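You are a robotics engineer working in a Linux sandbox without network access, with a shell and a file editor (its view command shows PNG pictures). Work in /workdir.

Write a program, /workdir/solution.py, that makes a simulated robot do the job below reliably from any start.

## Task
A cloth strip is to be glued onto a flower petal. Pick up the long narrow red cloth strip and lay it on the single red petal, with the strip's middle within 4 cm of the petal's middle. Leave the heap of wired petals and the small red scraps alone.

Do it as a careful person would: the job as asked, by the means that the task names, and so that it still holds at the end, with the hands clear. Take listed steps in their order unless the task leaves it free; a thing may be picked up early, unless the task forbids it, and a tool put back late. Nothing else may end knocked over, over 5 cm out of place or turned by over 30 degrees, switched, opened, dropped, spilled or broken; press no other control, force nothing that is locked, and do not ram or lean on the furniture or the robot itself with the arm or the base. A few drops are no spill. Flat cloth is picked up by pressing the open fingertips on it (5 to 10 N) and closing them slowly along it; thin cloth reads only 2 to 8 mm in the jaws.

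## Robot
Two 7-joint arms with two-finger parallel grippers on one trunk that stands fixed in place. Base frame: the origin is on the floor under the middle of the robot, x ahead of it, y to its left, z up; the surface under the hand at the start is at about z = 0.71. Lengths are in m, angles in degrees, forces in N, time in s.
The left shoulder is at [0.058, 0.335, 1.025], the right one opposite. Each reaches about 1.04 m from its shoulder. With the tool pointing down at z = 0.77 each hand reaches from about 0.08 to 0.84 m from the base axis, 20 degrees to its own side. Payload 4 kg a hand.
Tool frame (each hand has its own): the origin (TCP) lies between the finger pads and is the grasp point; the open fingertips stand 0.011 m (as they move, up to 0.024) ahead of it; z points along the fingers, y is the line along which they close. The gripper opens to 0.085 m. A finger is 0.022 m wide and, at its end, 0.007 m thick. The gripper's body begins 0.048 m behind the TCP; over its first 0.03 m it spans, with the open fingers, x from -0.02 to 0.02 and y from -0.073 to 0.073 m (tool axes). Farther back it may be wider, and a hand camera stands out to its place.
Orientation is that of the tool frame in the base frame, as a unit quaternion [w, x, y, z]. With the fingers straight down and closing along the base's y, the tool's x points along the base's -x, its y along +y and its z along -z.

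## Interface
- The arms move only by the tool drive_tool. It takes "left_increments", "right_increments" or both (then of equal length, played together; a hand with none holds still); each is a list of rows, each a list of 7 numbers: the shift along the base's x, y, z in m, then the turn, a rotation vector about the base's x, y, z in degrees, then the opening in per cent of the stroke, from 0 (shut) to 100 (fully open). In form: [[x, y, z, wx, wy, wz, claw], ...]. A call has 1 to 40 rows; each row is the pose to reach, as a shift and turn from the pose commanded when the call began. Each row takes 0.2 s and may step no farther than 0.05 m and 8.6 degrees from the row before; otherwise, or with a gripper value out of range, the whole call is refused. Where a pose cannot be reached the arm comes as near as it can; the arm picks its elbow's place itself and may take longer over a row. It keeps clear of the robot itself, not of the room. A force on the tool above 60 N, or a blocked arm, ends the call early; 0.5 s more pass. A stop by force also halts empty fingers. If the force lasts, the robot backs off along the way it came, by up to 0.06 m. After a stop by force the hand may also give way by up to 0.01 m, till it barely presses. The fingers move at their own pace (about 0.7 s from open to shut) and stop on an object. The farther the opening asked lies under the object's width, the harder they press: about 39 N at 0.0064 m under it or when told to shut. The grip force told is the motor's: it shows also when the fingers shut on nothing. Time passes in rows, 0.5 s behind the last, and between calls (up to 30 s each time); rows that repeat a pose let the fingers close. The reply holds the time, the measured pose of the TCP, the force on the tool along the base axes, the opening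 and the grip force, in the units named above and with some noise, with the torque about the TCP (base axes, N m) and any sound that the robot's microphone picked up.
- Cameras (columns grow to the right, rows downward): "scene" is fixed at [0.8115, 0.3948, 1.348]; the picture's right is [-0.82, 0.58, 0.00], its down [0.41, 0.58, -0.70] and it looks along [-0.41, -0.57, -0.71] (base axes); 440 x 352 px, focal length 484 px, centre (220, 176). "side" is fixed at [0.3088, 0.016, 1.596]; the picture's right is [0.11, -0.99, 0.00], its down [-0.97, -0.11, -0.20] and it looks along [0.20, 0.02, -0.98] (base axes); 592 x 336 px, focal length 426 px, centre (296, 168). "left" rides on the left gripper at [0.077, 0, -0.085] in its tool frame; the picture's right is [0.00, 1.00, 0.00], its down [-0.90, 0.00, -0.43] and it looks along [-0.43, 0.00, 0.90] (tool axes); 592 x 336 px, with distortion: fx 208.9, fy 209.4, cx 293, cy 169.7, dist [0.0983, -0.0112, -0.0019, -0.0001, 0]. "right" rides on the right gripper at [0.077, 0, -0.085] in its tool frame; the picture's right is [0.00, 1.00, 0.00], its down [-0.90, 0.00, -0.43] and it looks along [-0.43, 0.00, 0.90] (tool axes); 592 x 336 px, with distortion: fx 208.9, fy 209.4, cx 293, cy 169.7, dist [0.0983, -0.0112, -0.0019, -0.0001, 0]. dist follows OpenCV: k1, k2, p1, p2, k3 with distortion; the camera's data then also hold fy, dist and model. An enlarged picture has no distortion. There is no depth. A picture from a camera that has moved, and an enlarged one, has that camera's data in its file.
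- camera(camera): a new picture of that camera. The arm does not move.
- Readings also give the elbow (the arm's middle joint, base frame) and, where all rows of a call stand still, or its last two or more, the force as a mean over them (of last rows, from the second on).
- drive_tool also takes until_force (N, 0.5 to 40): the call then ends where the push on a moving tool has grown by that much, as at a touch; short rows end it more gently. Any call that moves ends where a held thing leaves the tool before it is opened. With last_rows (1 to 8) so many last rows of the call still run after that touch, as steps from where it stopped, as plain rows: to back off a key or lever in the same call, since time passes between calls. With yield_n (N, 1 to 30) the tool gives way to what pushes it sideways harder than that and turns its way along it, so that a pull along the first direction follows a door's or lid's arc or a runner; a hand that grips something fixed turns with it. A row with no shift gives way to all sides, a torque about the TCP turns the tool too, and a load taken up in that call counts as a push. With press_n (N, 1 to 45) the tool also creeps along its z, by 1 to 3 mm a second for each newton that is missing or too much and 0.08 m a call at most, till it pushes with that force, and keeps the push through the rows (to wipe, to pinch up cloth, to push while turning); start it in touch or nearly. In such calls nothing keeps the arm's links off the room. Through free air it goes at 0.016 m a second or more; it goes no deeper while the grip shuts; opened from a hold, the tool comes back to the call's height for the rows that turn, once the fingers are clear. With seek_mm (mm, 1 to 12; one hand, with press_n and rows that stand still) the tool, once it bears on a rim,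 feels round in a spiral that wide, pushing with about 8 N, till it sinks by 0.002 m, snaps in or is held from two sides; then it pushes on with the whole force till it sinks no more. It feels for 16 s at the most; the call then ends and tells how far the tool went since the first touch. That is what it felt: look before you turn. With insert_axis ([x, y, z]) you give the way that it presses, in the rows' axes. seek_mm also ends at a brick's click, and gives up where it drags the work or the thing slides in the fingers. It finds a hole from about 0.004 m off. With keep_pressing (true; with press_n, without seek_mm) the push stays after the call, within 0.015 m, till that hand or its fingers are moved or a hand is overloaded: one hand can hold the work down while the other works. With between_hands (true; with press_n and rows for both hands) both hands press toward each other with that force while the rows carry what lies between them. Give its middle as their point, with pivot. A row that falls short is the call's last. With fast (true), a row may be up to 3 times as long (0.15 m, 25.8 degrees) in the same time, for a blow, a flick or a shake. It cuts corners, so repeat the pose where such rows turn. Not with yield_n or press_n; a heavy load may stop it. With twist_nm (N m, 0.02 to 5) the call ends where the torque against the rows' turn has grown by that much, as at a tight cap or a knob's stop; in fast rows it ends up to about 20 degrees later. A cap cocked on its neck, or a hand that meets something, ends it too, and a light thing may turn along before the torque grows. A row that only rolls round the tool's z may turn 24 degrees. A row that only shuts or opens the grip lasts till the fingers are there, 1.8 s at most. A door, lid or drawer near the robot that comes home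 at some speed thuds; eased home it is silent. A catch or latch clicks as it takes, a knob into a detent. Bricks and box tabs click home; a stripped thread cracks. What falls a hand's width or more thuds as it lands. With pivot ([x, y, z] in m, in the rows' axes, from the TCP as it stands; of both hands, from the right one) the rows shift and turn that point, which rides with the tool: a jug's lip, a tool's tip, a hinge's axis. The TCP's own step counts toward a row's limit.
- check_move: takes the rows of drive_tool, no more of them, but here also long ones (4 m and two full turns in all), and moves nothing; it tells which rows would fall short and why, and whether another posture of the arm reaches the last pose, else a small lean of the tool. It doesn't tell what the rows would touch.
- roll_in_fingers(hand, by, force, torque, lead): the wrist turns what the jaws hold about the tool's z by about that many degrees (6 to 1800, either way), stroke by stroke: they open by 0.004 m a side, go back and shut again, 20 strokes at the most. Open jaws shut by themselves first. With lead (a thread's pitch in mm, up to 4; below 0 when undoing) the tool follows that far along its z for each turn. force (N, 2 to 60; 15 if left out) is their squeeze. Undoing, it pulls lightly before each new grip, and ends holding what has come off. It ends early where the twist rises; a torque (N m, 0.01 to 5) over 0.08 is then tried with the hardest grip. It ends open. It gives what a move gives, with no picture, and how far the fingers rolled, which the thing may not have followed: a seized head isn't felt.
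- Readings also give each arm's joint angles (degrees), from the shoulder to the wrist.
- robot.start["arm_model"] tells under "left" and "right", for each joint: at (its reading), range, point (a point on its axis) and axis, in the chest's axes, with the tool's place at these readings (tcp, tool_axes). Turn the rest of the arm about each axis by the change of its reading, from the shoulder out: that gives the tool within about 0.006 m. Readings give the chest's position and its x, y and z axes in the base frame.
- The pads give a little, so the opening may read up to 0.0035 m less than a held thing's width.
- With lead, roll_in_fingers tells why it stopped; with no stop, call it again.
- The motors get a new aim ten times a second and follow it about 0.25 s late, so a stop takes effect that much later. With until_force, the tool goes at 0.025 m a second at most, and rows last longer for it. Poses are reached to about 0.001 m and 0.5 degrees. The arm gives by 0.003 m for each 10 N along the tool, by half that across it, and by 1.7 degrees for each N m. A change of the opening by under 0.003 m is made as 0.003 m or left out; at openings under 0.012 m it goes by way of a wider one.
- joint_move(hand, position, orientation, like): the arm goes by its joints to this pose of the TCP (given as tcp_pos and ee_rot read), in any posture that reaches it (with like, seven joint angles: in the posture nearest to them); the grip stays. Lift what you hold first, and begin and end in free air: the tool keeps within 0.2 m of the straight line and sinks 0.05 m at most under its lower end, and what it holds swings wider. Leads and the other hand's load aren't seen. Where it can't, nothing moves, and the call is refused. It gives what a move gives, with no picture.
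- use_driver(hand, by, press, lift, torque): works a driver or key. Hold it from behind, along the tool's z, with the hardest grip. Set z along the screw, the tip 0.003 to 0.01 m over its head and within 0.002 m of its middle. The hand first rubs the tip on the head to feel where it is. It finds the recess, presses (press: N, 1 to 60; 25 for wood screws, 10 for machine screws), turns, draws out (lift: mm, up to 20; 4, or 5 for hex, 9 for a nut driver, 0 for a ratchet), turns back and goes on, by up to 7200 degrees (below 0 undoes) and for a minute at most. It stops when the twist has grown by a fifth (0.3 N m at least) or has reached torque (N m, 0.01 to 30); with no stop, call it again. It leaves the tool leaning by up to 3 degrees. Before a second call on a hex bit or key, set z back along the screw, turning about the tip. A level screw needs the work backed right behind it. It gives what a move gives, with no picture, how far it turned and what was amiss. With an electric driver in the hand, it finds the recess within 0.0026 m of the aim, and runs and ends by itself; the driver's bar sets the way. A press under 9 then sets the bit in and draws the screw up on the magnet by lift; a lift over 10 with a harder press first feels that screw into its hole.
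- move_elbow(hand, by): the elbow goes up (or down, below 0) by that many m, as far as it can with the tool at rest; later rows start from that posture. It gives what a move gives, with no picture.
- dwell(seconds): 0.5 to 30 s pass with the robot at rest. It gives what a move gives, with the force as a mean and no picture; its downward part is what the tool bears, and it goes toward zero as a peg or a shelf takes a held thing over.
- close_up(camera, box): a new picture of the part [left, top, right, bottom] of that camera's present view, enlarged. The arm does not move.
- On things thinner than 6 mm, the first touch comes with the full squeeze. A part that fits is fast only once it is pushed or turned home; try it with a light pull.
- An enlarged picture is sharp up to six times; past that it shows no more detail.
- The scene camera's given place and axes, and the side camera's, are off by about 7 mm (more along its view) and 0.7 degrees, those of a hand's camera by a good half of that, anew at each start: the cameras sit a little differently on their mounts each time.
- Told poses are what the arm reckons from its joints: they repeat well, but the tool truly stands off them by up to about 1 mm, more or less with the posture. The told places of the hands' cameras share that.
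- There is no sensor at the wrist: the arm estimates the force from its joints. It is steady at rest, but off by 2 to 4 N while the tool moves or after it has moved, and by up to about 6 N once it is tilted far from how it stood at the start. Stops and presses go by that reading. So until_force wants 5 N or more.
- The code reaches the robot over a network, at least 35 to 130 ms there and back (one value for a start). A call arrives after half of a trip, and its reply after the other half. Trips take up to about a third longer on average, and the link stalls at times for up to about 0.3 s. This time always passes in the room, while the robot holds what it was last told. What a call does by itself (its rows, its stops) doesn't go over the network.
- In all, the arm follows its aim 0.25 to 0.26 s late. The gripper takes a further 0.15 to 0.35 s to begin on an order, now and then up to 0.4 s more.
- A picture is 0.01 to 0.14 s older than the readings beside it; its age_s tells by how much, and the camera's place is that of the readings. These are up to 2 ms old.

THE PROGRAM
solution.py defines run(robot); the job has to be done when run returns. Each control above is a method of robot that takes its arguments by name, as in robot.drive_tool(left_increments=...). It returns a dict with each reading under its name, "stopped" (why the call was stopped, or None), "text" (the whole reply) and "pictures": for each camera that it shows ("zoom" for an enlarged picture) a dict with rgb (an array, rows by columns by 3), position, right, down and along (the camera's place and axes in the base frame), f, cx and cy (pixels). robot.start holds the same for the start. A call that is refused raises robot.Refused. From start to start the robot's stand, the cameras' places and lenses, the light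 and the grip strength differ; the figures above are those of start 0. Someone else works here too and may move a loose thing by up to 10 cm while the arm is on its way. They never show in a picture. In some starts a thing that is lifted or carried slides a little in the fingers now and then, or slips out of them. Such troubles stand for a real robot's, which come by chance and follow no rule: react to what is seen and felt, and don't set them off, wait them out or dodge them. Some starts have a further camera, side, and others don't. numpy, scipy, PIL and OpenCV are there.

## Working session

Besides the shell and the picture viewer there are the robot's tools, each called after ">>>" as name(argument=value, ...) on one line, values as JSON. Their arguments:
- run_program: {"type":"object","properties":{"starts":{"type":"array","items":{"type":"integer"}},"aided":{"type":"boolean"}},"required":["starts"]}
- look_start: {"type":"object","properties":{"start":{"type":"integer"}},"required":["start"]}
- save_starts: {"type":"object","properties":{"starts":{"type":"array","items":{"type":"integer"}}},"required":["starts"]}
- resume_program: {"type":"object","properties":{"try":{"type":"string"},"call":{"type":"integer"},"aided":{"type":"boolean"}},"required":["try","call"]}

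Start 0 reads:
time: 0.0
left_tcp_pos: [0.57, 0.2612, 0.8922]
left_ee_rot: [0.0, 0.0, 1.0, 0.0]
left_force: [0.0, 0.0, 0.0]
left_wrist_torque: [0.0, 0.0, 0.0]
left_opening: 0.0853
left_grip_force: 0.1
left_joint angles: [-18.8, 45.1, -48.1, 84.4, 35.2, 66.3, 144.8]
left_elbow: [0.337, 0.432, 1.3249]
right_tcp_pos: [0.5601, -0.2819, 0.9281]
right_ee_rot: [0.0, 0.0, 1.0, 0.0]
right_force: [0.0, 0.0, 0.0]
right_wrist_torque: [0.0, 0.0, 0.0]
right_opening: 0.0853
right_grip_force: 0.2
right_joint angles: [-26.3, 45.8, -59.9, 83.8, 40.2, 73.6, 142.6]
right_elbow: [0.3231, -0.4701, 1.322]
chest position: [-0.0, 0.0, 1.0248]
chest axes: [[1.0, -0.0002, 0.0], [0.0002, 1.0, 0.0], [0.0, 0.0, 1.0]]
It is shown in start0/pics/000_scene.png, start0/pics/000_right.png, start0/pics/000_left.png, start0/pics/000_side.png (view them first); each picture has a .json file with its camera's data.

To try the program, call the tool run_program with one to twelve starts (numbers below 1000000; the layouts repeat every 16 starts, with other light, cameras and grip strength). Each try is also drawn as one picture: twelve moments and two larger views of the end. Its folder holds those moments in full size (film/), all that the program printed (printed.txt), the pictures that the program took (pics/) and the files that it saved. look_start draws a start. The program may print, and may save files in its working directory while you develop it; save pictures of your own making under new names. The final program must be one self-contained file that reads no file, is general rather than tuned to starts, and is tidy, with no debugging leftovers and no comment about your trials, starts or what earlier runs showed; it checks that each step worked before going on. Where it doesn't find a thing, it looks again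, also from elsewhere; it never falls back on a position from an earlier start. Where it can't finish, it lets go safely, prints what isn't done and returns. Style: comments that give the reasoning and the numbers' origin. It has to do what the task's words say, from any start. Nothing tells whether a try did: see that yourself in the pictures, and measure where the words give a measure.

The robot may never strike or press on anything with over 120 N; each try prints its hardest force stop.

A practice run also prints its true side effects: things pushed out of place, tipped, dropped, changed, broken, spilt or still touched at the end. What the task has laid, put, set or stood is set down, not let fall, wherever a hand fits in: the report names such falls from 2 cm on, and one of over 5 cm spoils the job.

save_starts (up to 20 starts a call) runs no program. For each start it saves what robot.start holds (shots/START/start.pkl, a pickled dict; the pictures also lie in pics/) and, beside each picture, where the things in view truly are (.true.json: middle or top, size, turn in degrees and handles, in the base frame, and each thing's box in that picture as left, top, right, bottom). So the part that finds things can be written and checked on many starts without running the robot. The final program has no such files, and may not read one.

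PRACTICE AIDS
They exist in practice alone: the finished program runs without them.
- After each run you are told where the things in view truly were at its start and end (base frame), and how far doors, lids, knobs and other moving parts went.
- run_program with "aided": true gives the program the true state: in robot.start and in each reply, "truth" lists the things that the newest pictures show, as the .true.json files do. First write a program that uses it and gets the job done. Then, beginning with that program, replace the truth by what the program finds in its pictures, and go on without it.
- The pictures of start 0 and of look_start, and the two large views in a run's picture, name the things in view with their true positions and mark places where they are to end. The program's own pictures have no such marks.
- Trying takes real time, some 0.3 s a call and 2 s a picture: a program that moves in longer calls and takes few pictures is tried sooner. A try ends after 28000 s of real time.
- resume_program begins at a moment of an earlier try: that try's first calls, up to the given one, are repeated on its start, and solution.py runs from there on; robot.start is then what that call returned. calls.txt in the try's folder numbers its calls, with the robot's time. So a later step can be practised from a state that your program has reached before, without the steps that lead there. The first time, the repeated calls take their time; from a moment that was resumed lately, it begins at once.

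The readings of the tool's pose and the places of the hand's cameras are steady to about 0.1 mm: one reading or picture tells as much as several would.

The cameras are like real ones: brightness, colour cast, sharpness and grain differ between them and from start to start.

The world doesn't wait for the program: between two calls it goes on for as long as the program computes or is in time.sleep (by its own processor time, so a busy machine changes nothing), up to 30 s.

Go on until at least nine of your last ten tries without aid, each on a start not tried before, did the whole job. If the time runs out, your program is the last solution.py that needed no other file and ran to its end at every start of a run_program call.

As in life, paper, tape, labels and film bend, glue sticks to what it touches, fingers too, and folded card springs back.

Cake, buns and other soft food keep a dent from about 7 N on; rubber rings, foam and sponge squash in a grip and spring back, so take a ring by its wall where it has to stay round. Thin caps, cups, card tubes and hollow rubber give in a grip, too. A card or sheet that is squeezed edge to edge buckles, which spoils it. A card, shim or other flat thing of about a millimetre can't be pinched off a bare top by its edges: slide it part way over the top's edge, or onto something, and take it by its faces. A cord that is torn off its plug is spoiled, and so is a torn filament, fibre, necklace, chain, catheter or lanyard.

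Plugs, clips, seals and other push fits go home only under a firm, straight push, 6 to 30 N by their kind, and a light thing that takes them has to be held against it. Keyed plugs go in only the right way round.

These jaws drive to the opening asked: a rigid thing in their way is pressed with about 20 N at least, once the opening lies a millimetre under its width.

```bash
cd /workdir; ls -laR . | head -50; cat start0/pics/*.json
```

```text
.:
total 16
drwxr-xr-x  4 agent agent 4096 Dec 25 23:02 .
drwxr-xr-x 22 root  root  4096 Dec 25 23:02 ..
drwxr-xr-x  2 agent agent 4096 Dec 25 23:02 pics
drwxr-xr-x  3 agent agent 4096 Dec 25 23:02 start0

./pics:
total 8
drwxr-xr-x 2 agent agent 4096 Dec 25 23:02 .
drwxr-xr-x 4 agent agent 4096 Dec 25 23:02 ..

./start0:
total 12
drwxr-xr-x 3 agent agent 4096 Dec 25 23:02 .
drwxr-xr-x 4 agent agent 4096 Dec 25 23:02 ..
drwxr-xr-x 2 agent agent 4096 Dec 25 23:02 pics

./start0/pics:
total 1184
drwxr-xr-x 2 agent agent   4096 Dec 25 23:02 .
drwxr-xr-x 3 agent agent   4096 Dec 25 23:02 ..
-rw-r--r-- 1 agent agent    275 Jan  1  1970 000_left.json
-rw-r--r-- 1 agent agent 305114 Jan  1  1970 000_left.png
-rw-r--r-- 1 agent agent    273 Jan  1  1970 000_right.json
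-rw-r--r-- 1 agent agent 270617 Jan  1  1970 000_right.png
-rw-r--r-- 1 agent agent    196 Jan  1  1970 000_scene.json
-rw-r--r-- 1 agent agent 245209 Jan  1  1970 000_scene.png
-rw-r--r-- 1 agent agent    196 Jan  1  1970 000_side.json
-rw-r--r-- 1 agent agent 356383 Jan  1  1970 000_side.png
{"position": [0.4934, 0.2614, 0.9778], "right": [0.0004, 1.0, 0.0007], "down": [0.9028, -0.0007, 0.4301], "along": [0.4301, 0.0005, -0.9028], "f": 208.9, "cx": 293.0, "cy": 169.7, "fy": 209.4, "dist": [0.0983, -0.0112, -0.0019, -0.0001, 0], "model": "radial", "age_s": 0.031}{"position": [0.4842, -0.2816, 1.0125], "right": [0.0006, 1.0, 0.0], "down": [0.9029, -0.0005, 0.4297], "along": [0.4297, -0.0002, -0.9029], "f": 208.9, "cx": 293.0, "cy": 169.7, "fy": 209.4, "dist": [0.0983, -0.0112, -0.0019, -0.0001, 0], "model": "radial", "age_s": 0.03}{"position": [0.8115, 0.3948, 1.348], "right": [-0.8154, 0.5789, 0.0], "down": [0.4133, 0.5822, -0.7001], "along": [-0.4053, -0.5709, -0.714], "f": 483.6, "cx": 220.0, "cy": 176.0, "age_s": 0.047}{"position": [0.3088, 0.016, 1.596], "right": [0.1083, -0.9941, 0.0], "down": [-0.9742, -0.1061, -0.1993], "along": [0.1981, 0.0216, -0.9799], "f": 425.7, "cx": 296.0, "cy": 168.0, "age_s": 0.021}
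```

View /workdir/start0/pics/000_scene.png

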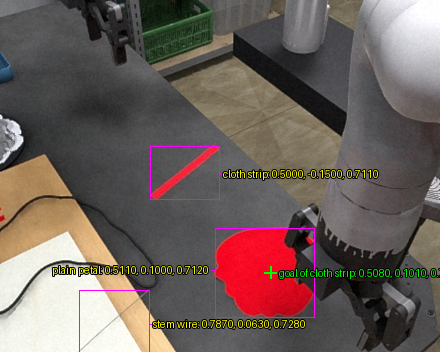

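View /workdir/start0/pics/000_side.png

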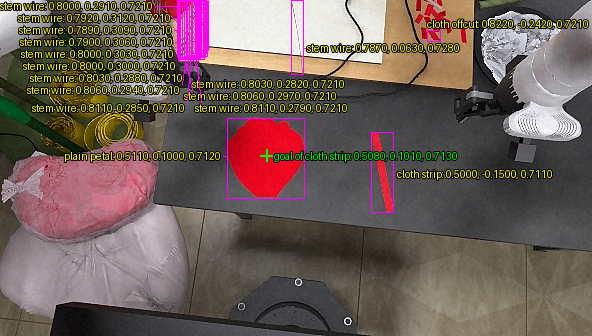

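View /workdir/start0/pics/000_left.png

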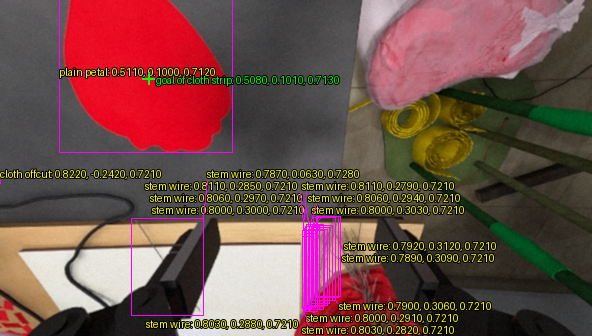

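View /workdir/start0/pics/000_right.png

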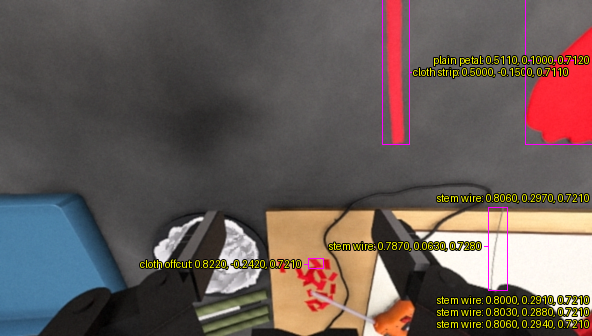

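>>> save_starts(starts=[0,1,2,3,4,5,6,7,8,9,10,11,12,13,14,15])

```text
shots/0: start.pkl, pics/000_scene.true.json, pics/000_right.true.json, pics/000_left.true.json, pics/000_side.true.json
shots/1: start.pkl, pics/000_scene.true.json, pics/000_right.true.json, pics/000_left.true.json, pics/000_side.true.json
shots/2: start.pkl, pics/000_scene.true.json, pics/000_right.true.json, pics/000_left.true.json, pics/000_side.true.json
shots/3: start.pkl, pics/000_scene.true.json, pics/000_right.true.json, pics/000_left.true.json, pics/000_side.true.json
shots/4: start.pkl, pics/000_scene.true.json, pics/000_right.true.json, pics/000_left.true.json, pics/000_side.true.json
shots/5: start.pkl, pics/000_scene.true.json, pics/000_right.true.json, pics/000_left.true.json, pics/000_side.true.json
shots/6: start.pkl, pics/000_scene.true.json, pics/000_right.true.json, pics/000_left.true.json, pics/000_side.true.json
shots/7: start.pkl, pics/000_scene.true.json, pics/000_right.true.json, pics/000_left.true.json, pics/000_side.true.json
shots/8: start.pkl, pics/000_scene.true.json, pics/000_right.true.json, pics/000_left.true.json, pics/000_side.true.json
shots/9: start.pkl, pics/000_scene.true.json, pics/000_right.true.json, pics/000_left.true.json, pics/000_side.true.json
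shots/10: start.pkl, pics/000_scene.true.json, pics/000_right.true.json, pics/000_left.true.json, pics/000_side.true.json
shots/11: start.pkl, pics/000_scene.true.json, pics/000_right.true.json, pics/000_left.true.json, pics/000_side.true.json
shots/12: start.pkl, pics/000_scene.true.json, pics/000_right.true.json, pics/000_left.true.json, pics/000_side.true.json
shots/13: start.pkl, pics/000_scene.true.json, pics/000_right.true.json, pics/000_left.true.json, pics/000_side.true.json
shots/14: start.pkl, pics/000_scene.true.json, pics/000_right.true.json, pics/000_left.true.json, pics/000_side.true.json
shots/15: start.pkl, pics/000_scene.true.json, pics/000_right.true.json, pics/000_left.true.json, pics/000_side.true.json
```

```bash
cd /workdir; ls shots/0 shots/0/pics shots/1/pics; cat shots/0/pics/000_side.true.json; python3 -c "
import pickle
s=pickle.load(open('shots/0/start.pkl','rb'))
for k,v in s.items():
    if k=='pictures':
        for c,p in v.items(): print(c,{a:(b if a!='rgb' else b.shape) for a,b in p.items()})
    else: print(k,repr(v))
"; nproc; python3 -c "import cv2,scipy,numpy; print(cv2.__version__,scipy.__version__,numpy.__version__)"; python3 -c "import matplotlib"
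```

```text
shots/0:
pics
start.pkl

shots/0/pics:
000_left.json
000_left.png
000_left.true.json
000_right.json
000_right.png
000_right.true.json
000_scene.json
000_scene.png
000_scene.true.json
000_side.json
000_side.png
000_side.true.json

shots/1/pics:
000_left.json
000_left.png
000_left.true.json
000_right.json
000_right.png
000_right.true.json
000_scene.json
000_scene.png
000_scene.true.json
000_side.json
000_side.png
000_side.true.json
{"time_s": 0.0, "things": [{"name": "cloth strip", "centre": [0.5, -0.15, 0.711], "corners": [[0.585, -0.135, 0.711], [0.581, -0.121, 0.711], [0.415, -0.165, 0.71], [0.419, -0.179, 0.71]], "top_z": 0.712, "own_corners": [[0.581, -0.121, 0.711], [0.415, -0.165, 0.71], [0.419, -0.179, 0.71], [0.585, -0.135, 0.711]], "lies_open": 1.0, "box": [371, 132, 393, 212]}, {"name": "plain petal", "centre": [0.511, 0.1, 0.712], "corners": [[0.588, 0.136, 0.711], [0.509, 0.184, 0.71], [0.42, 0.068, 0.71], [0.535, 0.021, 0.712]], "top_z": 0.715, "own_corners": [[0.444, 0.145, 0.71], [0.42, 0.068, 0.71], [0.562, 0.034, 0.71], [0.581, 0.149, 0.71]], "lies_open": 1.0, "box": [227, 118, 304, 198]}, {"name": "stem wire", "centre": [0.789, 0.309, 0.721], "size": [0.208, 0.004, 0.001], "yaw": -7.0, "tilt": 0, "foot_top_z": [0.72, 0.721], "box": [178, 1, 197, 59]}, {"name": "stem wire", "centre": [0.79, 0.306, 0.721], "size": [0.204, 0.004, 0.001], "yaw": -7.0, "tilt": 0, "foot_top_z": [0.72, 0.721], "box": [179, 1, 198, 61]}, {"name": "stem wire", "centre": [0.792, 0.312, 0.721], "size": [0.213, 0.003, 0.001], "yaw": -7.0, "tilt": 0, "foot_top_z": [0.72, 0.721], "box": [177, 0, 196, 57]}, {"name": "stem wire", "centre": [0.8, 0.291, 0.721], "size": [0.198, 0.003, 0.001], "yaw": -5.0, "tilt": 0, "foot_top_z": [0.72, 0.721], "box": [187, 0, 204, 59]}, {"name":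 "stem wire", "centre": [0.8, 0.303, 0.721], "size": [0.193, 0.003, 0.001], "yaw": -7.0, "tilt": 0, "foot_top_z": [0.72, 0.721], "box": [180, 1, 199, 59]}, {"name": "stem wire", "centre": [0.8, 0.3, 0.721], "size": [0.189, 0.003, 0.001], "yaw": -6.0, "tilt": 0, "foot_top_z": [0.72, 0.721], "box": [182, 1, 200, 58]}, {"name": "stem wire", "centre": [0.803, 0.288, 0.721], "size": [0.193, 0.003, 0.001], "yaw": -5.0, "tilt": 0, "foot_top_z": [0.72, 0.721], "box": [189, 0, 205, 57]}, {"name": "stem wire", "centre": [0.803, 0.282, 0.721], "size": [0.182, 0.003, 0.001], "yaw": -4.0, "tilt": 0, "foot_top_z": [0.72, 0.721], "box": [192, 1, 207, 56]}, {"name": "stem wire", "centre": [0.806, 0.294, 0.721], "size": [0.185, 0.004, 0.001], "yaw": -6.0, "tilt": 0, "foot_top_z": [0.72, 0.721], "box": [186, 0, 203, 55]}, {"name": "stem wire", "centre": [0.806, 0.297, 0.721], "size": [0.19, 0.003, 0.001], "yaw": -6.0, "tilt": 0, "foot_top_z": [0.72, 0.721], "box": [184, 1, 201, 56]}, {"name": "stem wire", "centre": [0.811, 0.279, 0.721], "size": [0.172, 0.003, 0.001], "yaw": -4.0, "tilt": 0, "foot_top_z": [0.72, 0.721], "box": [195, 1, 208, 50]}, {"name": "stem wire", "centre": [0.811, 0.285, 0.721], "size": [0.185, 0.003, 0.001], "yaw": -4.0, "tilt": 0, "foot_top_z": [0.72, 0.721], "box": [191, 0, 206, 53]}, {"name": "cloth offcut", "centre": [0.822, -0.242, 0.721], "corners": [[0.834, -0.242, 0.721], [0.833, -0.227, 0.72], [0.81, -0.243, 0.72], [0.811, -0.258, 0.72]], "top_z": 0.721, "own_corners": [[0.811, -0.258, 0.72], [0.834, -0.242, 0.721], [0.833, -0.227, 0.72], [0.81, -0.243, 0.72]], "lies_open": 1.0, "box": [427, 30, 440, 41]}, {"name": "stem wire", "centre": [0.787, 0.063, 0.728], "size": [0.212, 0.004, 0.001], "yaw": -166.0, "tilt": 0, "foot_top_z": [0.727, 0.728], "box": [291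, 0, 303, 74]}]}stopped None
text 'time: 0.0\nleft_tcp_pos: [0.57, 0.2612, 0.8922]\nleft_ee_rot: [0.0, 0.0, 1.0, 0.0]\nleft_force: [0.0, 0.0, 0.0]\nleft_wrist_torque: [0.0, 0.0, 0.0]\nleft_opening: 0.0853\nleft_grip_force: 0.1\nleft_joint angles: [-18.8, 45.1, -48.1, 84.4, 35.2, 66.3, 144.8]\nleft_elbow: [0.337, 0.432, 1.3249]\nright_tcp_pos: [0.5601, -0.2819, 0.9281]\nright_ee_rot: [0.0, 0.0, 1.0, 0.0]\nright_force: [0.0, 0.0, 0.0]\nright_wrist_torque: [0.0, 0.0, 0.0]\nright_opening: 0.0853\nright_grip_force: 0.2\nright_joint angles: [-26.3, 45.8, -59.9, 83.8, 40.2, 73.6, 142.6]\nright_elbow: [0.3231, -0.4701, 1.322]\nchest position: [-0.0, 0.0, 1.0248]\nchest axes: [[1.0, -0.0002, 0.0], [0.0002, 1.0, 0.0], [0.0, 0.0, 1.0]]'
time 0.0
left_tcp_pos [0.57, 0.2612, 0.8922]
left_ee_rot [0.0, 0.0, 1.0, 0.0]
left_force [0.0, 0.0, 0.0]
left_wrist_torque [0.0, 0.0, 0.0]
left_opening 0.0853
left_grip_force 0.1
left_joint angles [-18.8, 45.1, -48.1, 84.4, 35.2, 66.3, 144.8]
left_elbow [0.337, 0.432, 1.3249]
right_tcp_pos [0.5601, -0.2819, 0.9281]
right_ee_rot [0.0, 0.0, 1.0, 0.0]
right_force [0.0, 0.0, 0.0]
right_wrist_torque [0.0, 0.0, 0.0]
right_opening 0.0853
right_grip_force 0.2
right_joint angles [-26.3, 45.8, -59.9, 83.8, 40.2, 73.6, 142.6]
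right_elbow [0.3231, -0.4701, 1.322]
chest position [-0.0, 0.0, 1.0248]
chest axes [[1.0, -0.0002, 0.0], [0.0002, 1.0, 0.0], [0.0, 0.0, 1.0]]
scene {'position': array([0.8115, 0.3948, 1.348 ]), 'right': array([-0.8154,  0.5789,  0.    ]), 'down': array([ 0.4133,  0.5822, -0.7001]), 'along': array([-0.4053, -0.5709, -0.714 ]), 'f': 483.6, 'cx': 220.0, 'cy': 176.0, 'age_s': 0.047, 'rgb': (352, 440, 3)}
right {'position': array([ 0.4842, -0.2816,  1.0125]), 'right': array([6.e-04, 1.e+00, 0.e+00]), 'down': array([ 9.029e-01, -5.000e-04,  4.297e-01]), 'along': array([ 4.297e-01, -2.000e-04, -9.029e-01]), 'f': 208.9, 'cx': 293.0, 'cy': 169.7, 'fy': 209.4, 'dist': array([ 0.0983, -0.0112, -0.0019, -0.0001,  0.    ]), 'model': 'radial', 'age_s': 0.03, 'rgb': (336, 592, 3)}
left {'position': array([0.4934, 0.2614, 0.9778]), 'right': array([4.e-04, 1.e+00, 7.e-04]), 'down': array([ 9.028e-01, -7.000e-04,  4.301e-01]), 'along': array([ 4.301e-01,  5.000e-04, -9.028e-01]), 'f': 208.9, 'cx': 293.0, 'cy': 169.7, 'fy': 209.4, 'dist': array([ 0.0983, -0.0112, -0.0019, -0.0001,  0.    ]), 'model': 'radial', 'age_s': 0.031, 'rgb': (336, 592, 3)}
side {'position': array([0.3088, 0.016 , 1.596 ]), 'right': array([ 0.1083, -0.9941,  0.    ]), 'down': array([-0.9742, -0.1061, -0.1993]), 'along': array([ 0.1981,  0.0216, -0.9799]), 'f': 425.7, 'cx': 296.0, 'cy': 168.0, 'age_s': 0.021, 'rgb': (336, 592, 3)}
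arm_model {'left': {'at': [-18.81, 45.14, -48.05, 84.36, 35.21, 66.3, 144.85], 'range': [[-175.0, 175.0], [-126.0, 126.0], [-175.0, 175.0], [2.0, 145.0], [-175.0, 175.0], [-117.0, 117.0], [-175.0, 175.0]], 'point': [[0.06, 0.33, -0.1284], [0.0583, 0.3351, 0.0], [0.1974, 0.3892, 0.1484], [0.3368, 0.4322, 0.3001], [0.491, 0.3172, 0.2197], [0.5702, 0.2612, 0.177], [0.5702, 0.2612, 0.0096]], 'axis': [[0.0, 0.0, -1.0], [-0.3224, 0.9466, 0.0], [0.671, 0.2285, 0.7053], [0.2811, 0.8019, -0.5272], [0.7487, -0.5269, -0.4023], [0.5759, 0.8176, 0.0008], [0.0002, 0.0008, -1.0]], 'slides': [False, False, False, False, False, False, False], 'tcp': [0.5702, 0.2614, -0.1325], 'tool_axes': [[-1.0, 0.0001, -0.0002], [0.0001, 1.0, 0.0008], [0.0002, 0.0008, -1.0]]}, 'right': {'at': [-26.31, 45.75, -59.88, 83.83, 40.22, 73.62, 142.59], 'range': [[-175.0, 175.0], [-126.0, 126.0], [-175.0, 175.0], [2.0, 145.0], [-175.0, 175.0], [-117.0, 117.0], [-175.0, 175.0]], 'point': [[0.06, -0.33, -0.1284], [0.0576, -0.3348, 0.0], [0.1899, -0.4073, 0.1468], [0.323, -0.4695, 0.2975], [0.4798, -0.3436, 0.2426], [0.5604, -0.2817, 0.2127], [0.5602, -0.2816, 0.0452]], 'axis': [[0.0, 0.0, 1.0], [0.4432, 0.8964, 0.0], [-0.6422, 0.3175, -0.6977], [-0.3186, 0.7174, 0.6196], [-0.7622, -0.5825, 0.2825], [-0.6072, 0.7946, 0.0002], [0.0006, 0.0002, 1.0]], 'slides': [False, False, False, False, False, False, False], 'tcp': [0.5601, -0.2817, -0.0968], 'tool_axes': [[-1.0, 0.0003, 0.0006], [0.0003, 1.0, -0.0002], [-0.0006, -0.0002, -1.0]]}}
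2
4.12.0 1.16.1 2.3.5Traceback (most recent call last):
  File "<string>", line 1, in <module>
    import matplotlib
ModuleNotFoundError: No module named 'matplotlib'
```

```bash
cd /workdir; mkdir -p dev; cat > dev/mont.py <<'E'
import pickle,json,sys,numpy as np,cv2,glob,os
starts=list(range(16))
for cam in ['scene','side','left','right']:
    ims=[]
    for s in starts:
        st=pickle.load(open(f'shots/{s}/start.pkl','rb'))
        p=st['pictures'].get(cam)
        im=p['rgb'][:,:,::-1].copy() if p else np.zeros((336,592,3),np.uint8)
        im=cv2.resize(im,(440,int(440*im.shape[0]/im.shape[1])))
        cv2.putText(im,str(s),(5,20),0,0.7,(0,255,255),2)
        ims.append(im)
    cv2.imwrite(f'dev/m_{cam}.png',np.vstack([np.hstack(ims[i:i+4]) for i in range(0,16,4)]))
for s in starts:
    st=pickle.load(open(f'shots/{s}/start.pkl','rb'))
    seen={}
    for f in glob.glob(f'shots/{s}/pics/*.true.json'):
        for t in json.load(open(f))['things']:
            if t['name']!='stem wire': seen[(t['name'],tuple(t['centre']))]=t
    print(s,st['left_tcp_pos'],st['right_tcp_pos'],st['left_ee_rot'],st['right_ee_rot'],st['chest position'],list(st['pictures']), st['pictures']['scene']['position'])
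    for k,t in sorted(seen.items()):
        c=np.array(t.get('own_corners',[[0,0,0]]*4))
        e=[np.linalg.norm(c[i]-c[(i+1)%4]) for i in range(4)]
        i=int(np.argmax(e)); d=c[(i+1)%4]-c[i]
        print('    ',k,np.round(e,3),round(np.degrees(np.arctan2(d[1],d[0]))%180),t.get('top_z'))
E
python3 dev/mont.py
```

```text
0 [0.57, 0.2612, 0.8922] [0.5601, -0.2819, 0.9281] [0.0, 0.0, 1.0, 0.0] [0.0, 0.0, 1.0, 0.0] [-0.0, 0.0, 1.0248] ['scene', 'right', 'left', 'side'] [0.8115 0.3948 1.348 ]
     ('cloth offcut', (0.822, -0.242, 0.721)) [0.028 0.015 0.028 0.015] 35 0.721
     ('cloth strip', (0.5, -0.15, 0.711)) [0.172 0.015 0.172 0.015] 15 0.712
     ('plain petal', (0.511, 0.1, 0.712)) [0.081 0.146 0.117 0.137] 167 0.715
1 [0.5977, 0.1909, 0.8574] [0.5368, -0.2172, 0.9354] [0.0, 0.0, 1.0, 0.001] [0.0, 0.0, 1.0, 0.0] [0.0, 0.0001, 1.0249] ['scene', 'right', 'left', 'side'] [ 0.917  -0.0686  1.3455]
     ('cloth offcut', (0.722, -0.242, 0.721)) [0.028 0.015 0.028 0.015] 35 0.721
     ('cloth strip', (0.4, -0.15, 0.711)) [0.172 0.015 0.172 0.015] 15 0.712
     ('plain petal', (0.411, 0.1, 0.712)) [0.081 0.146 0.117 0.137] 167 0.715
2 [0.6069, 0.1991, 0.8814] [0.5684, -0.2638, 0.9407] [0.001, 0.001, 1.0, 0.0] [0.0, 0.0, 1.0, 0.0] [-0.0001, -0.0, 1.0249] ['scene', 'right', 'left', 'side'] [ 0.9594 -0.2705  1.2874]
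     ('cloth offcut', (0.772, -0.242, 0.721)) [0.028 0.015 0.028 0.015] 35 0.721
     ('cloth strip', (0.45, -0.15, 0.711)) [0.172 0.015 0.172 0.015] 15 0.712
     ('plain petal', (0.461, 0.1, 0.712)) [0.081 0.146 0.117 0.137] 167 0.715
3 [0.5672, 0.2498, 0.9571] [0.5722, -0.2563, 0.9408] [0.001, 0.001, 1.0, 0.0] [0.0, 0.001, 1.0, 0.0] [-0.0, 0.0, 1.0248] ['scene', 'right', 'left', 'side'] [0.8634 0.0032 1.4516]
     ('cloth offcut', (0.822, -0.242, 0.721)) [0.028 0.015 0.028 0.015] 35 0.721
     ('cloth offcut', (0.825, -0.221, 0.721)) [0.028 0.013 0.028 0.012] 10 0.721
     ('cloth strip', (0.5, -0.15, 0.711)) [0.172 0.015 0.172 0.015] 15 0.712
     ('plain petal', (0.511, 0.1, 0.712)) [0.081 0.146 0.117 0.137] 167 0.715
4 [0.5773, 0.199, 0.9046] [0.5831, -0.2295, 0.8975] [0.0, 0.0, 1.0, 0.0] [0.0, 0.0, 1.0, -0.001] [0.0001, 0.0001, 1.0248] ['scene', 'right', 'left', 'side'] [0.9418 0.0283 1.3217]
     ('cloth offcut', (0.722, -0.242, 0.721)) [0.028 0.015 0.028 0.015] 35 0.721
     ('cloth offcut', (0.725, -0.221, 0.721)) [0.028 0.013 0.028 0.012] 10 0.721
     ('cloth offcut', (0.729, -0.309, 0.721)) [0.035 0.011 0.035 0.012] 8 0.721
     ('cloth offcut', (0.743, -0.274, 0.721)) [0.024 0.013 0.024 0.012] 19 0.721
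     ('cloth offcut', (0.743, -0.251, 0.721)) [0.027 0.016 0.028 0.017] 154 0.722
     ('cloth strip', (0.4, -0.15, 0.711)) [0.172 0.015 0.172 0.015] 15 0.712
     ('plain petal', (0.411, 0.1, 0.712)) [0.081 0.146 0.117 0.137] 167 0.715
5 [0.5154, 0.1727, 0.957] [0.529, -0.2559, 0.8588] [0.0, 0.0, 1.0, 0.0] [0.001, 0.0, 1.0, 0.0] [0.0, 0.0, 1.0246] ['scene', 'right', 'left', 'side'] [ 0.0099 -0.3779  1.3796]
     ('cloth offcut', (0.772, -0.242, 0.721)) [0.028 0.015 0.028 0.015] 35 0.721
     ('cloth offcut', (0.775, -0.221, 0.721)) [0.028 0.013 0.028 0.012] 10 0.721
     ('cloth offcut', (0.779, -0.309, 0.721)) [0.035 0.011 0.035 0.011] 7 0.721
     ('cloth offcut', (0.793, -0.274, 0.721)) [0.023 0.013 0.023 0.013] 20 0.721
     ('cloth offcut', (0.793, -0.251, 0.721)) [0.028 0.016 0.028 0.016] 154 0.722
     ('cloth offcut', (0.802, -0.23, 0.721)) [0.03  0.013 0.03  0.013] 26 0.721
     ('cloth offcut', (0.808, -0.251, 0.722)) [0.022 0.013 0.022 0.013] 0 0.722
     ('cloth offcut', (0.809, -0.207, 0.721)) [0.025 0.013 0.024 0.012] 153 0.721
     ('cloth offcut', (0.81, -0.266, 0.721)) [0.026 0.013 0.026 0.013] 64 0.721
     ('cloth offcut', (0.823, -0.255, 0.72)) [0.028 0.015 0.028 0.015] 120 0.72
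     ('cloth offcut', (0.827, -0.24, 0.721)) [0.024 0.014 0.024 0.014] 45 0.722
     ('cloth offcut', (0.834, -0.229, 0.72)) [0.03  0.013 0.03  0.014] 165 0.721
     ('cloth strip', (0.45, -0.15, 0.711)) [0.172 0.016 0.172 0.016] 15 0.712
     ('glue gun cord', (0.805, -0.127, 0.731)) [0. 0. 0. 0.] 0 0.802
     ('plain petal', (0.461, 0.1, 0.712)) [0.08  0.146 0.117 0.137] 166 0.715
6 [0.5692, 0.229, 0.8917] [0.5722, -0.2568, 0.9363] [0.001, 0.0, 1.0, 0.0] [0.001, 0.001, 1.0, 0.0] [0.0001, 0.0, 1.0247] ['scene', 'right', 'left', 'side'] [0.973  0.0836 1.3245]
     ('cloth offcut', (0.822, -0.242, 0.721)) [0.028 0.015 0.028 0.015] 35 0.721
     ('cloth strip', (0.5, -0.15, 0.711)) [0.172 0.015 0.172 0.015] 15 0.712
     ('plain petal', (0.511, 0.1, 0.712)) [0.081 0.146 0.117 0.137] 167 0.715
7 [0.5738, 0.2528, 0.9141] [0.578, -0.2443, 0.9552] [0.001, -0.001, 1.0, -0.001] [0.001, 0.001, 1.0, 0.0] [0.0002, -0.0, 1.0249] ['scene', 'right', 'left', 'side'] [ 0.1435 -0.4295  1.4603]
     ('cloth offcut', (0.722, -0.242, 0.721)) [0.028 0.015 0.028 0.015] 35 0.721
     ('cloth offcut', (0.725, -0.221, 0.721)) [0.028 0.013 0.028 0.012] 10 0.721
     ('cloth strip', (0.4, -0.15, 0.711)) [0.172 0.015 0.172 0.015] 15 0.712
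     ('plain petal', (0.411, 0.1, 0.712)) [0.081 0.146 0.117 0.137] 167 0.715
8 [0.5671, 0.2229, 0.9474] [0.5538, -0.2125, 0.9288] [0.0, 0.0, 1.0, 0.0] [0.0, -0.002, 1.0, 0.0] [-0.0, -0.0, 1.0248] ['scene', 'right', 'left', 'side'] [1.0784 0.5009 1.5275]
     ('cloth offcut', (0.772, -0.242, 0.721)) [0.028 0.015 0.028 0.015] 35 0.721
     ('cloth offcut', (0.775, -0.221, 0.721)) [0.028 0.013 0.028 0.012] 10 0.721
     ('cloth strip', (0.45, -0.15, 0.711)) [0.172 0.016 0.172 0.016] 15 0.712
     ('plain petal', (0.461, 0.1, 0.712)) [0.08  0.146 0.117 0.137] 166 0.715
9 [0.5124, 0.1806, 0.9572] [0.5788, -0.2409, 0.8915] [-0.001, 0.003, 1.0, 0.002] [0.0, 0.0, 1.0, 0.0] [-0.0001, -0.0, 1.0248] ['scene', 'right', 'left', 'side'] [0.7775 0.315  1.3483]
     ('cloth offcut', (0.822, -0.242, 0.721)) [0.028 0.015 0.028 0.015] 35 0.721
     ('cloth offcut', (0.825, -0.221, 0.721)) [0.028 0.013 0.028 0.012] 10 0.721
     ('cloth offcut', (0.829, -0.309, 0.721)) [0.035 0.011 0.035 0.012] 8 0.721
     ('cloth offcut', (0.843, -0.274, 0.721)) [0.024 0.013 0.024 0.012] 19 0.721
     ('cloth offcut', (0.843, -0.251, 0.721)) [0.027 0.016 0.028 0.017] 154 0.722
     ('cloth offcut', (0.852, -0.23, 0.721)) [0.03  0.013 0.03  0.013] 26 0.721
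     ('cloth offcut', (0.858, -0.251, 0.722)) [0.022 0.013 0.022 0.013] 0 0.722
     ('cloth offcut', (0.859, -0.207, 0.721)) [0.024 0.013 0.024 0.013] 156 0.721
     ('cloth offcut', (0.86, -0.266, 0.721)) [0.026 0.013 0.026 0.013] 64 0.721
     ('cloth offcut', (0.873, -0.255, 0.72)) [0.028 0.015 0.028 0.015] 120 0.72
     ('cloth offcut', (0.876, -0.24, 0.721)) [0.024 0.014 0.024 0.014] 45 0.722
     ('cloth offcut', (0.884, -0.229, 0.72)) [0.03  0.014 0.03  0.014] 165 0.721
     ('cloth offcut', (0.894, -0.205, 0.72)) [0.03  0.011 0.03  0.011] 0 0.721
     ('cloth strip', (0.5, -0.15, 0.711)) [0.172 0.015 0.172 0.015] 15 0.712
     ('glue gun cord', (0.855, -0.127, 0.731)) [0. 0. 0. 0.] 0 0.802
     ('plain petal', (0.511, 0.1, 0.712)) [0.081 0.146 0.117 0.137] 167 0.715
10 [0.5237, 0.1454, 0.9482] [0.5785, -0.2859, 0.8705] [0.0, 0.0, 1.0, 0.0] [0.0, 0.0, 1.0, 0.0] [0.0001, -0.0003, 1.0249] ['scene', 'right', 'left', 'side'] [ 0.7527 -0.2533  1.4506]
     ('cloth offcut', (0.722, -0.242, 0.721)) [0.028 0.015 0.028 0.015] 35 0.721
     ('cloth offcut', (0.725, -0.221, 0.721)) [0.028 0.013 0.028 0.012] 10 0.721
     ('cloth offcut', (0.729, -0.309, 0.721)) [0.035 0.011 0.035 0.012] 8 0.721
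     ('cloth offcut', (0.743, -0.274, 0.721)) [0.024 0.013 0.024 0.012] 19 0.721
     ('cloth offcut', (0.743, -0.251, 0.721)) [0.027 0.016 0.028 0.017] 154 0.722
     ('cloth offcut', (0.752, -0.23, 0.721)) [0.03  0.013 0.03  0.013] 26 0.721
     ('cloth offcut', (0.758, -0.251, 0.722)) [0.022 0.013 0.022 0.013] 0 0.722
     ('cloth offcut', (0.759, -0.207, 0.721)) [0.024 0.013 0.024 0.013] 156 0.721
     ('cloth offcut', (0.76, -0.266, 0.721)) [0.026 0.013 0.026 0.013] 64 0.721
     ('cloth offcut', (0.773, -0.255, 0.72)) [0.028 0.015 0.028 0.015] 120 0.72
     ('cloth offcut', (0.776, -0.24, 0.721)) [0.024 0.014 0.024 0.014] 45 0.722
     ('cloth offcut', (0.784, -0.229, 0.72)) [0.03  0.014 0.03  0.014] 165 0.721
     ('cloth offcut', (0.794, -0.205, 0.72)) [0.03  0.011 0.03  0.011] 0 0.721
     ('cloth strip', (0.4, -0.15, 0.711)) [0.172 0.015 0.172 0.015] 15 0.712
     ('glue gun cord', (0.755, -0.127, 0.731)) [0. 0. 0. 0.] 0 0.802
     ('plain petal', (0.411, 0.1, 0.712)) [0.081 0.146 0.117 0.137] 167 0.715
11 [0.5788, 0.242, 0.8702] [0.4872, -0.2405, 0.8544] [0.001, 0.001, 1.0, 0.0] [0.0, 0.0, 1.0, 0.0] [-0.0001, -0.0, 1.0249] ['scene', 'right', 'left', 'side'] [ 0.1151 -0.3575  1.4379]
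     ('cloth offcut', (0.772, -0.242, 0.721)) [0.028 0.015 0.028 0.015] 35 0.721
     ('cloth strip', (0.45, -0.15, 0.711)) [0.172 0.015 0.172 0.015] 15 0.712
     ('plain petal', (0.461, 0.1, 0.712)) [0.081 0.146 0.117 0.137] 167 0.715
12 [0.5213, 0.1538, 0.957] [0.5832, -0.2902, 0.9225] [0.0, -0.001, 1.0, 0.0] [0.0, 0.0, 1.0, 0.0] [0.0, 0.0001, 1.0248] ['scene', 'right', 'left', 'side'] [ 0.8049 -0.274   1.4287]
     ('cloth offcut', (0.722, -0.242, 0.721)) [0.028 0.015 0.028 0.015] 35 0.721
     ('cloth offcut', (0.725, -0.221, 0.721)) [0.028 0.013 0.028 0.012] 10 0.721
     ('cloth offcut', (0.729, -0.309, 0.721)) [0.035 0.011 0.035 0.011] 7 0.721
     ('cloth offcut', (0.743, -0.274, 0.721)) [0.023 0.013 0.023 0.013] 20 0.721
     ('cloth offcut', (0.743, -0.251, 0.721)) [0.028 0.016 0.028 0.016] 154 0.722
     ('cloth offcut', (0.752, -0.23, 0.721)) [0.03  0.013 0.03  0.013] 26 0.721
     ('cloth offcut', (0.758, -0.251, 0.722)) [0.022 0.013 0.022 0.013] 0 0.722
     ('cloth offcut', (0.759, -0.207, 0.721)) [0.025 0.013 0.024 0.012] 153 0.721
     ('cloth offcut', (0.76, -0.266, 0.721)) [0.026 0.013 0.026 0.013] 64 0.721
     ('cloth offcut', (0.773, -0.255, 0.72)) [0.028 0.015 0.028 0.015] 120 0.72
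     ('cloth offcut', (0.777, -0.24, 0.721)) [0.024 0.014 0.024 0.014] 45 0.722
     ('cloth offcut', (0.784, -0.229, 0.72)) [0.03  0.013 0.03  0.014] 165 0.721
     ('cloth strip', (0.4, -0.15, 0.711)) [0.172 0.016 0.172 0.016] 15 0.712
     ('glue gun cord', (0.755, -0.127, 0.731)) [0. 0. 0. 0.] 0 0.802
     ('plain petal', (0.411, 0.1, 0.712)) [0.08  0.146 0.117 0.137] 166 0.715
13 [0.5889, 0.2152, 0.8967] [0.5567, -0.2266, 0.852] [0.0, 0.0, 1.0, 0.0] [0.0, 0.0, 1.0, 0.0] [-0.0, -0.0001, 1.0248] ['scene', 'right', 'left', 'side'] [0.8514 0.0098 1.423 ]
     ('cloth offcut', (0.772, -0.242, 0.721)) [0.028 0.015 0.028 0.015] 35 0.721
     ('cloth offcut', (0.775, -0.221, 0.721)) [0.028 0.013 0.028 0.012] 10 0.721
     ('cloth strip', (0.45, -0.15, 0.711)) [0.172 0.016 0.172 0.016] 15 0.712
     ('plain petal', (0.461, 0.1, 0.712)) [0.08  0.146 0.117 0.137] 166 0.715
14 [0.521, 0.1541, 0.9565] [0.5387, -0.3117, 0.9438] [0.0, 0.0, 1.0, 0.0] [0.0, 0.0, 1.0, 0.0] [0.0, -0.0002, 1.0247] ['scene', 'right', 'left', 'side'] [ 0.8108 -0.4166  1.3398]
     ('cloth offcut', (0.772, -0.242, 0.721)) [0.028 0.015 0.028 0.015] 35 0.721
     ('cloth offcut', (0.775, -0.221, 0.721)) [0.028 0.013 0.028 0.012] 10 0.721
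     ('cloth offcut', (0.779, -0.309, 0.721)) [0.035 0.011 0.035 0.011] 7 0.721
     ('cloth offcut', (0.793, -0.274, 0.721)) [0.023 0.013 0.023 0.013] 20 0.721
     ('cloth offcut', (0.793, -0.251, 0.721)) [0.028 0.016 0.028 0.016] 154 0.722
     ('cloth offcut', (0.802, -0.23, 0.721)) [0.03  0.013 0.03  0.013] 26 0.721
     ('cloth offcut', (0.808, -0.251, 0.722)) [0.022 0.013 0.022 0.013] 0 0.722
     ('cloth offcut', (0.81, -0.266, 0.721)) [0.026 0.013 0.026 0.013] 64 0.721
     ('cloth strip', (0.45, -0.15, 0.711)) [0.172 0.016 0.172 0.016] 15 0.712
     ('plain petal', (0.461, 0.1, 0.712)) [0.08  0.146 0.117 0.137] 166 0.715
15 [0.5253, 0.1387, 0.9572] [0.5426, -0.3157, 0.9391] [0.0, 0.001, 1.0, 0.0] [0.0, 0.001, 1.0, 0.0] [0.0001, 0.0002, 1.0247] ['scene', 'right', 'left', 'side'] [ 0.9374 -0.376   1.2246]
     ('cloth offcut', (0.772, -0.242, 0.721)) [0.028 0.015 0.028 0.015] 35 0.721
     ('cloth offcut', (0.775, -0.221, 0.721)) [0.028 0.013 0.028 0.012] 10 0.721
     ('cloth offcut', (0.779, -0.309, 0.721)) [0.035 0.011 0.035 0.012] 8 0.721
     ('cloth offcut', (0.793, -0.274, 0.721)) [0.024 0.013 0.024 0.012] 19 0.721
     ('cloth offcut', (0.793, -0.251, 0.721)) [0.027 0.016 0.028 0.017] 154 0.722
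     ('cloth offcut', (0.802, -0.23, 0.721)) [0.03  0.013 0.03  0.013] 26 0.721
     ('cloth offcut', (0.808, -0.251, 0.722)) [0.022 0.013 0.022 0.013] 0 0.722
     ('cloth offcut', (0.81, -0.266, 0.721)) [0.026 0.013 0.026 0.013] 64 0.721
     ('cloth strip', (0.45, -0.15, 0.711)) [0.172 0.015 0.172 0.015] 15 0.712
     ('plain petal', (0.461, 0.1, 0.712)) [0.081 0.146 0.117 0.137] 167 0.715
```

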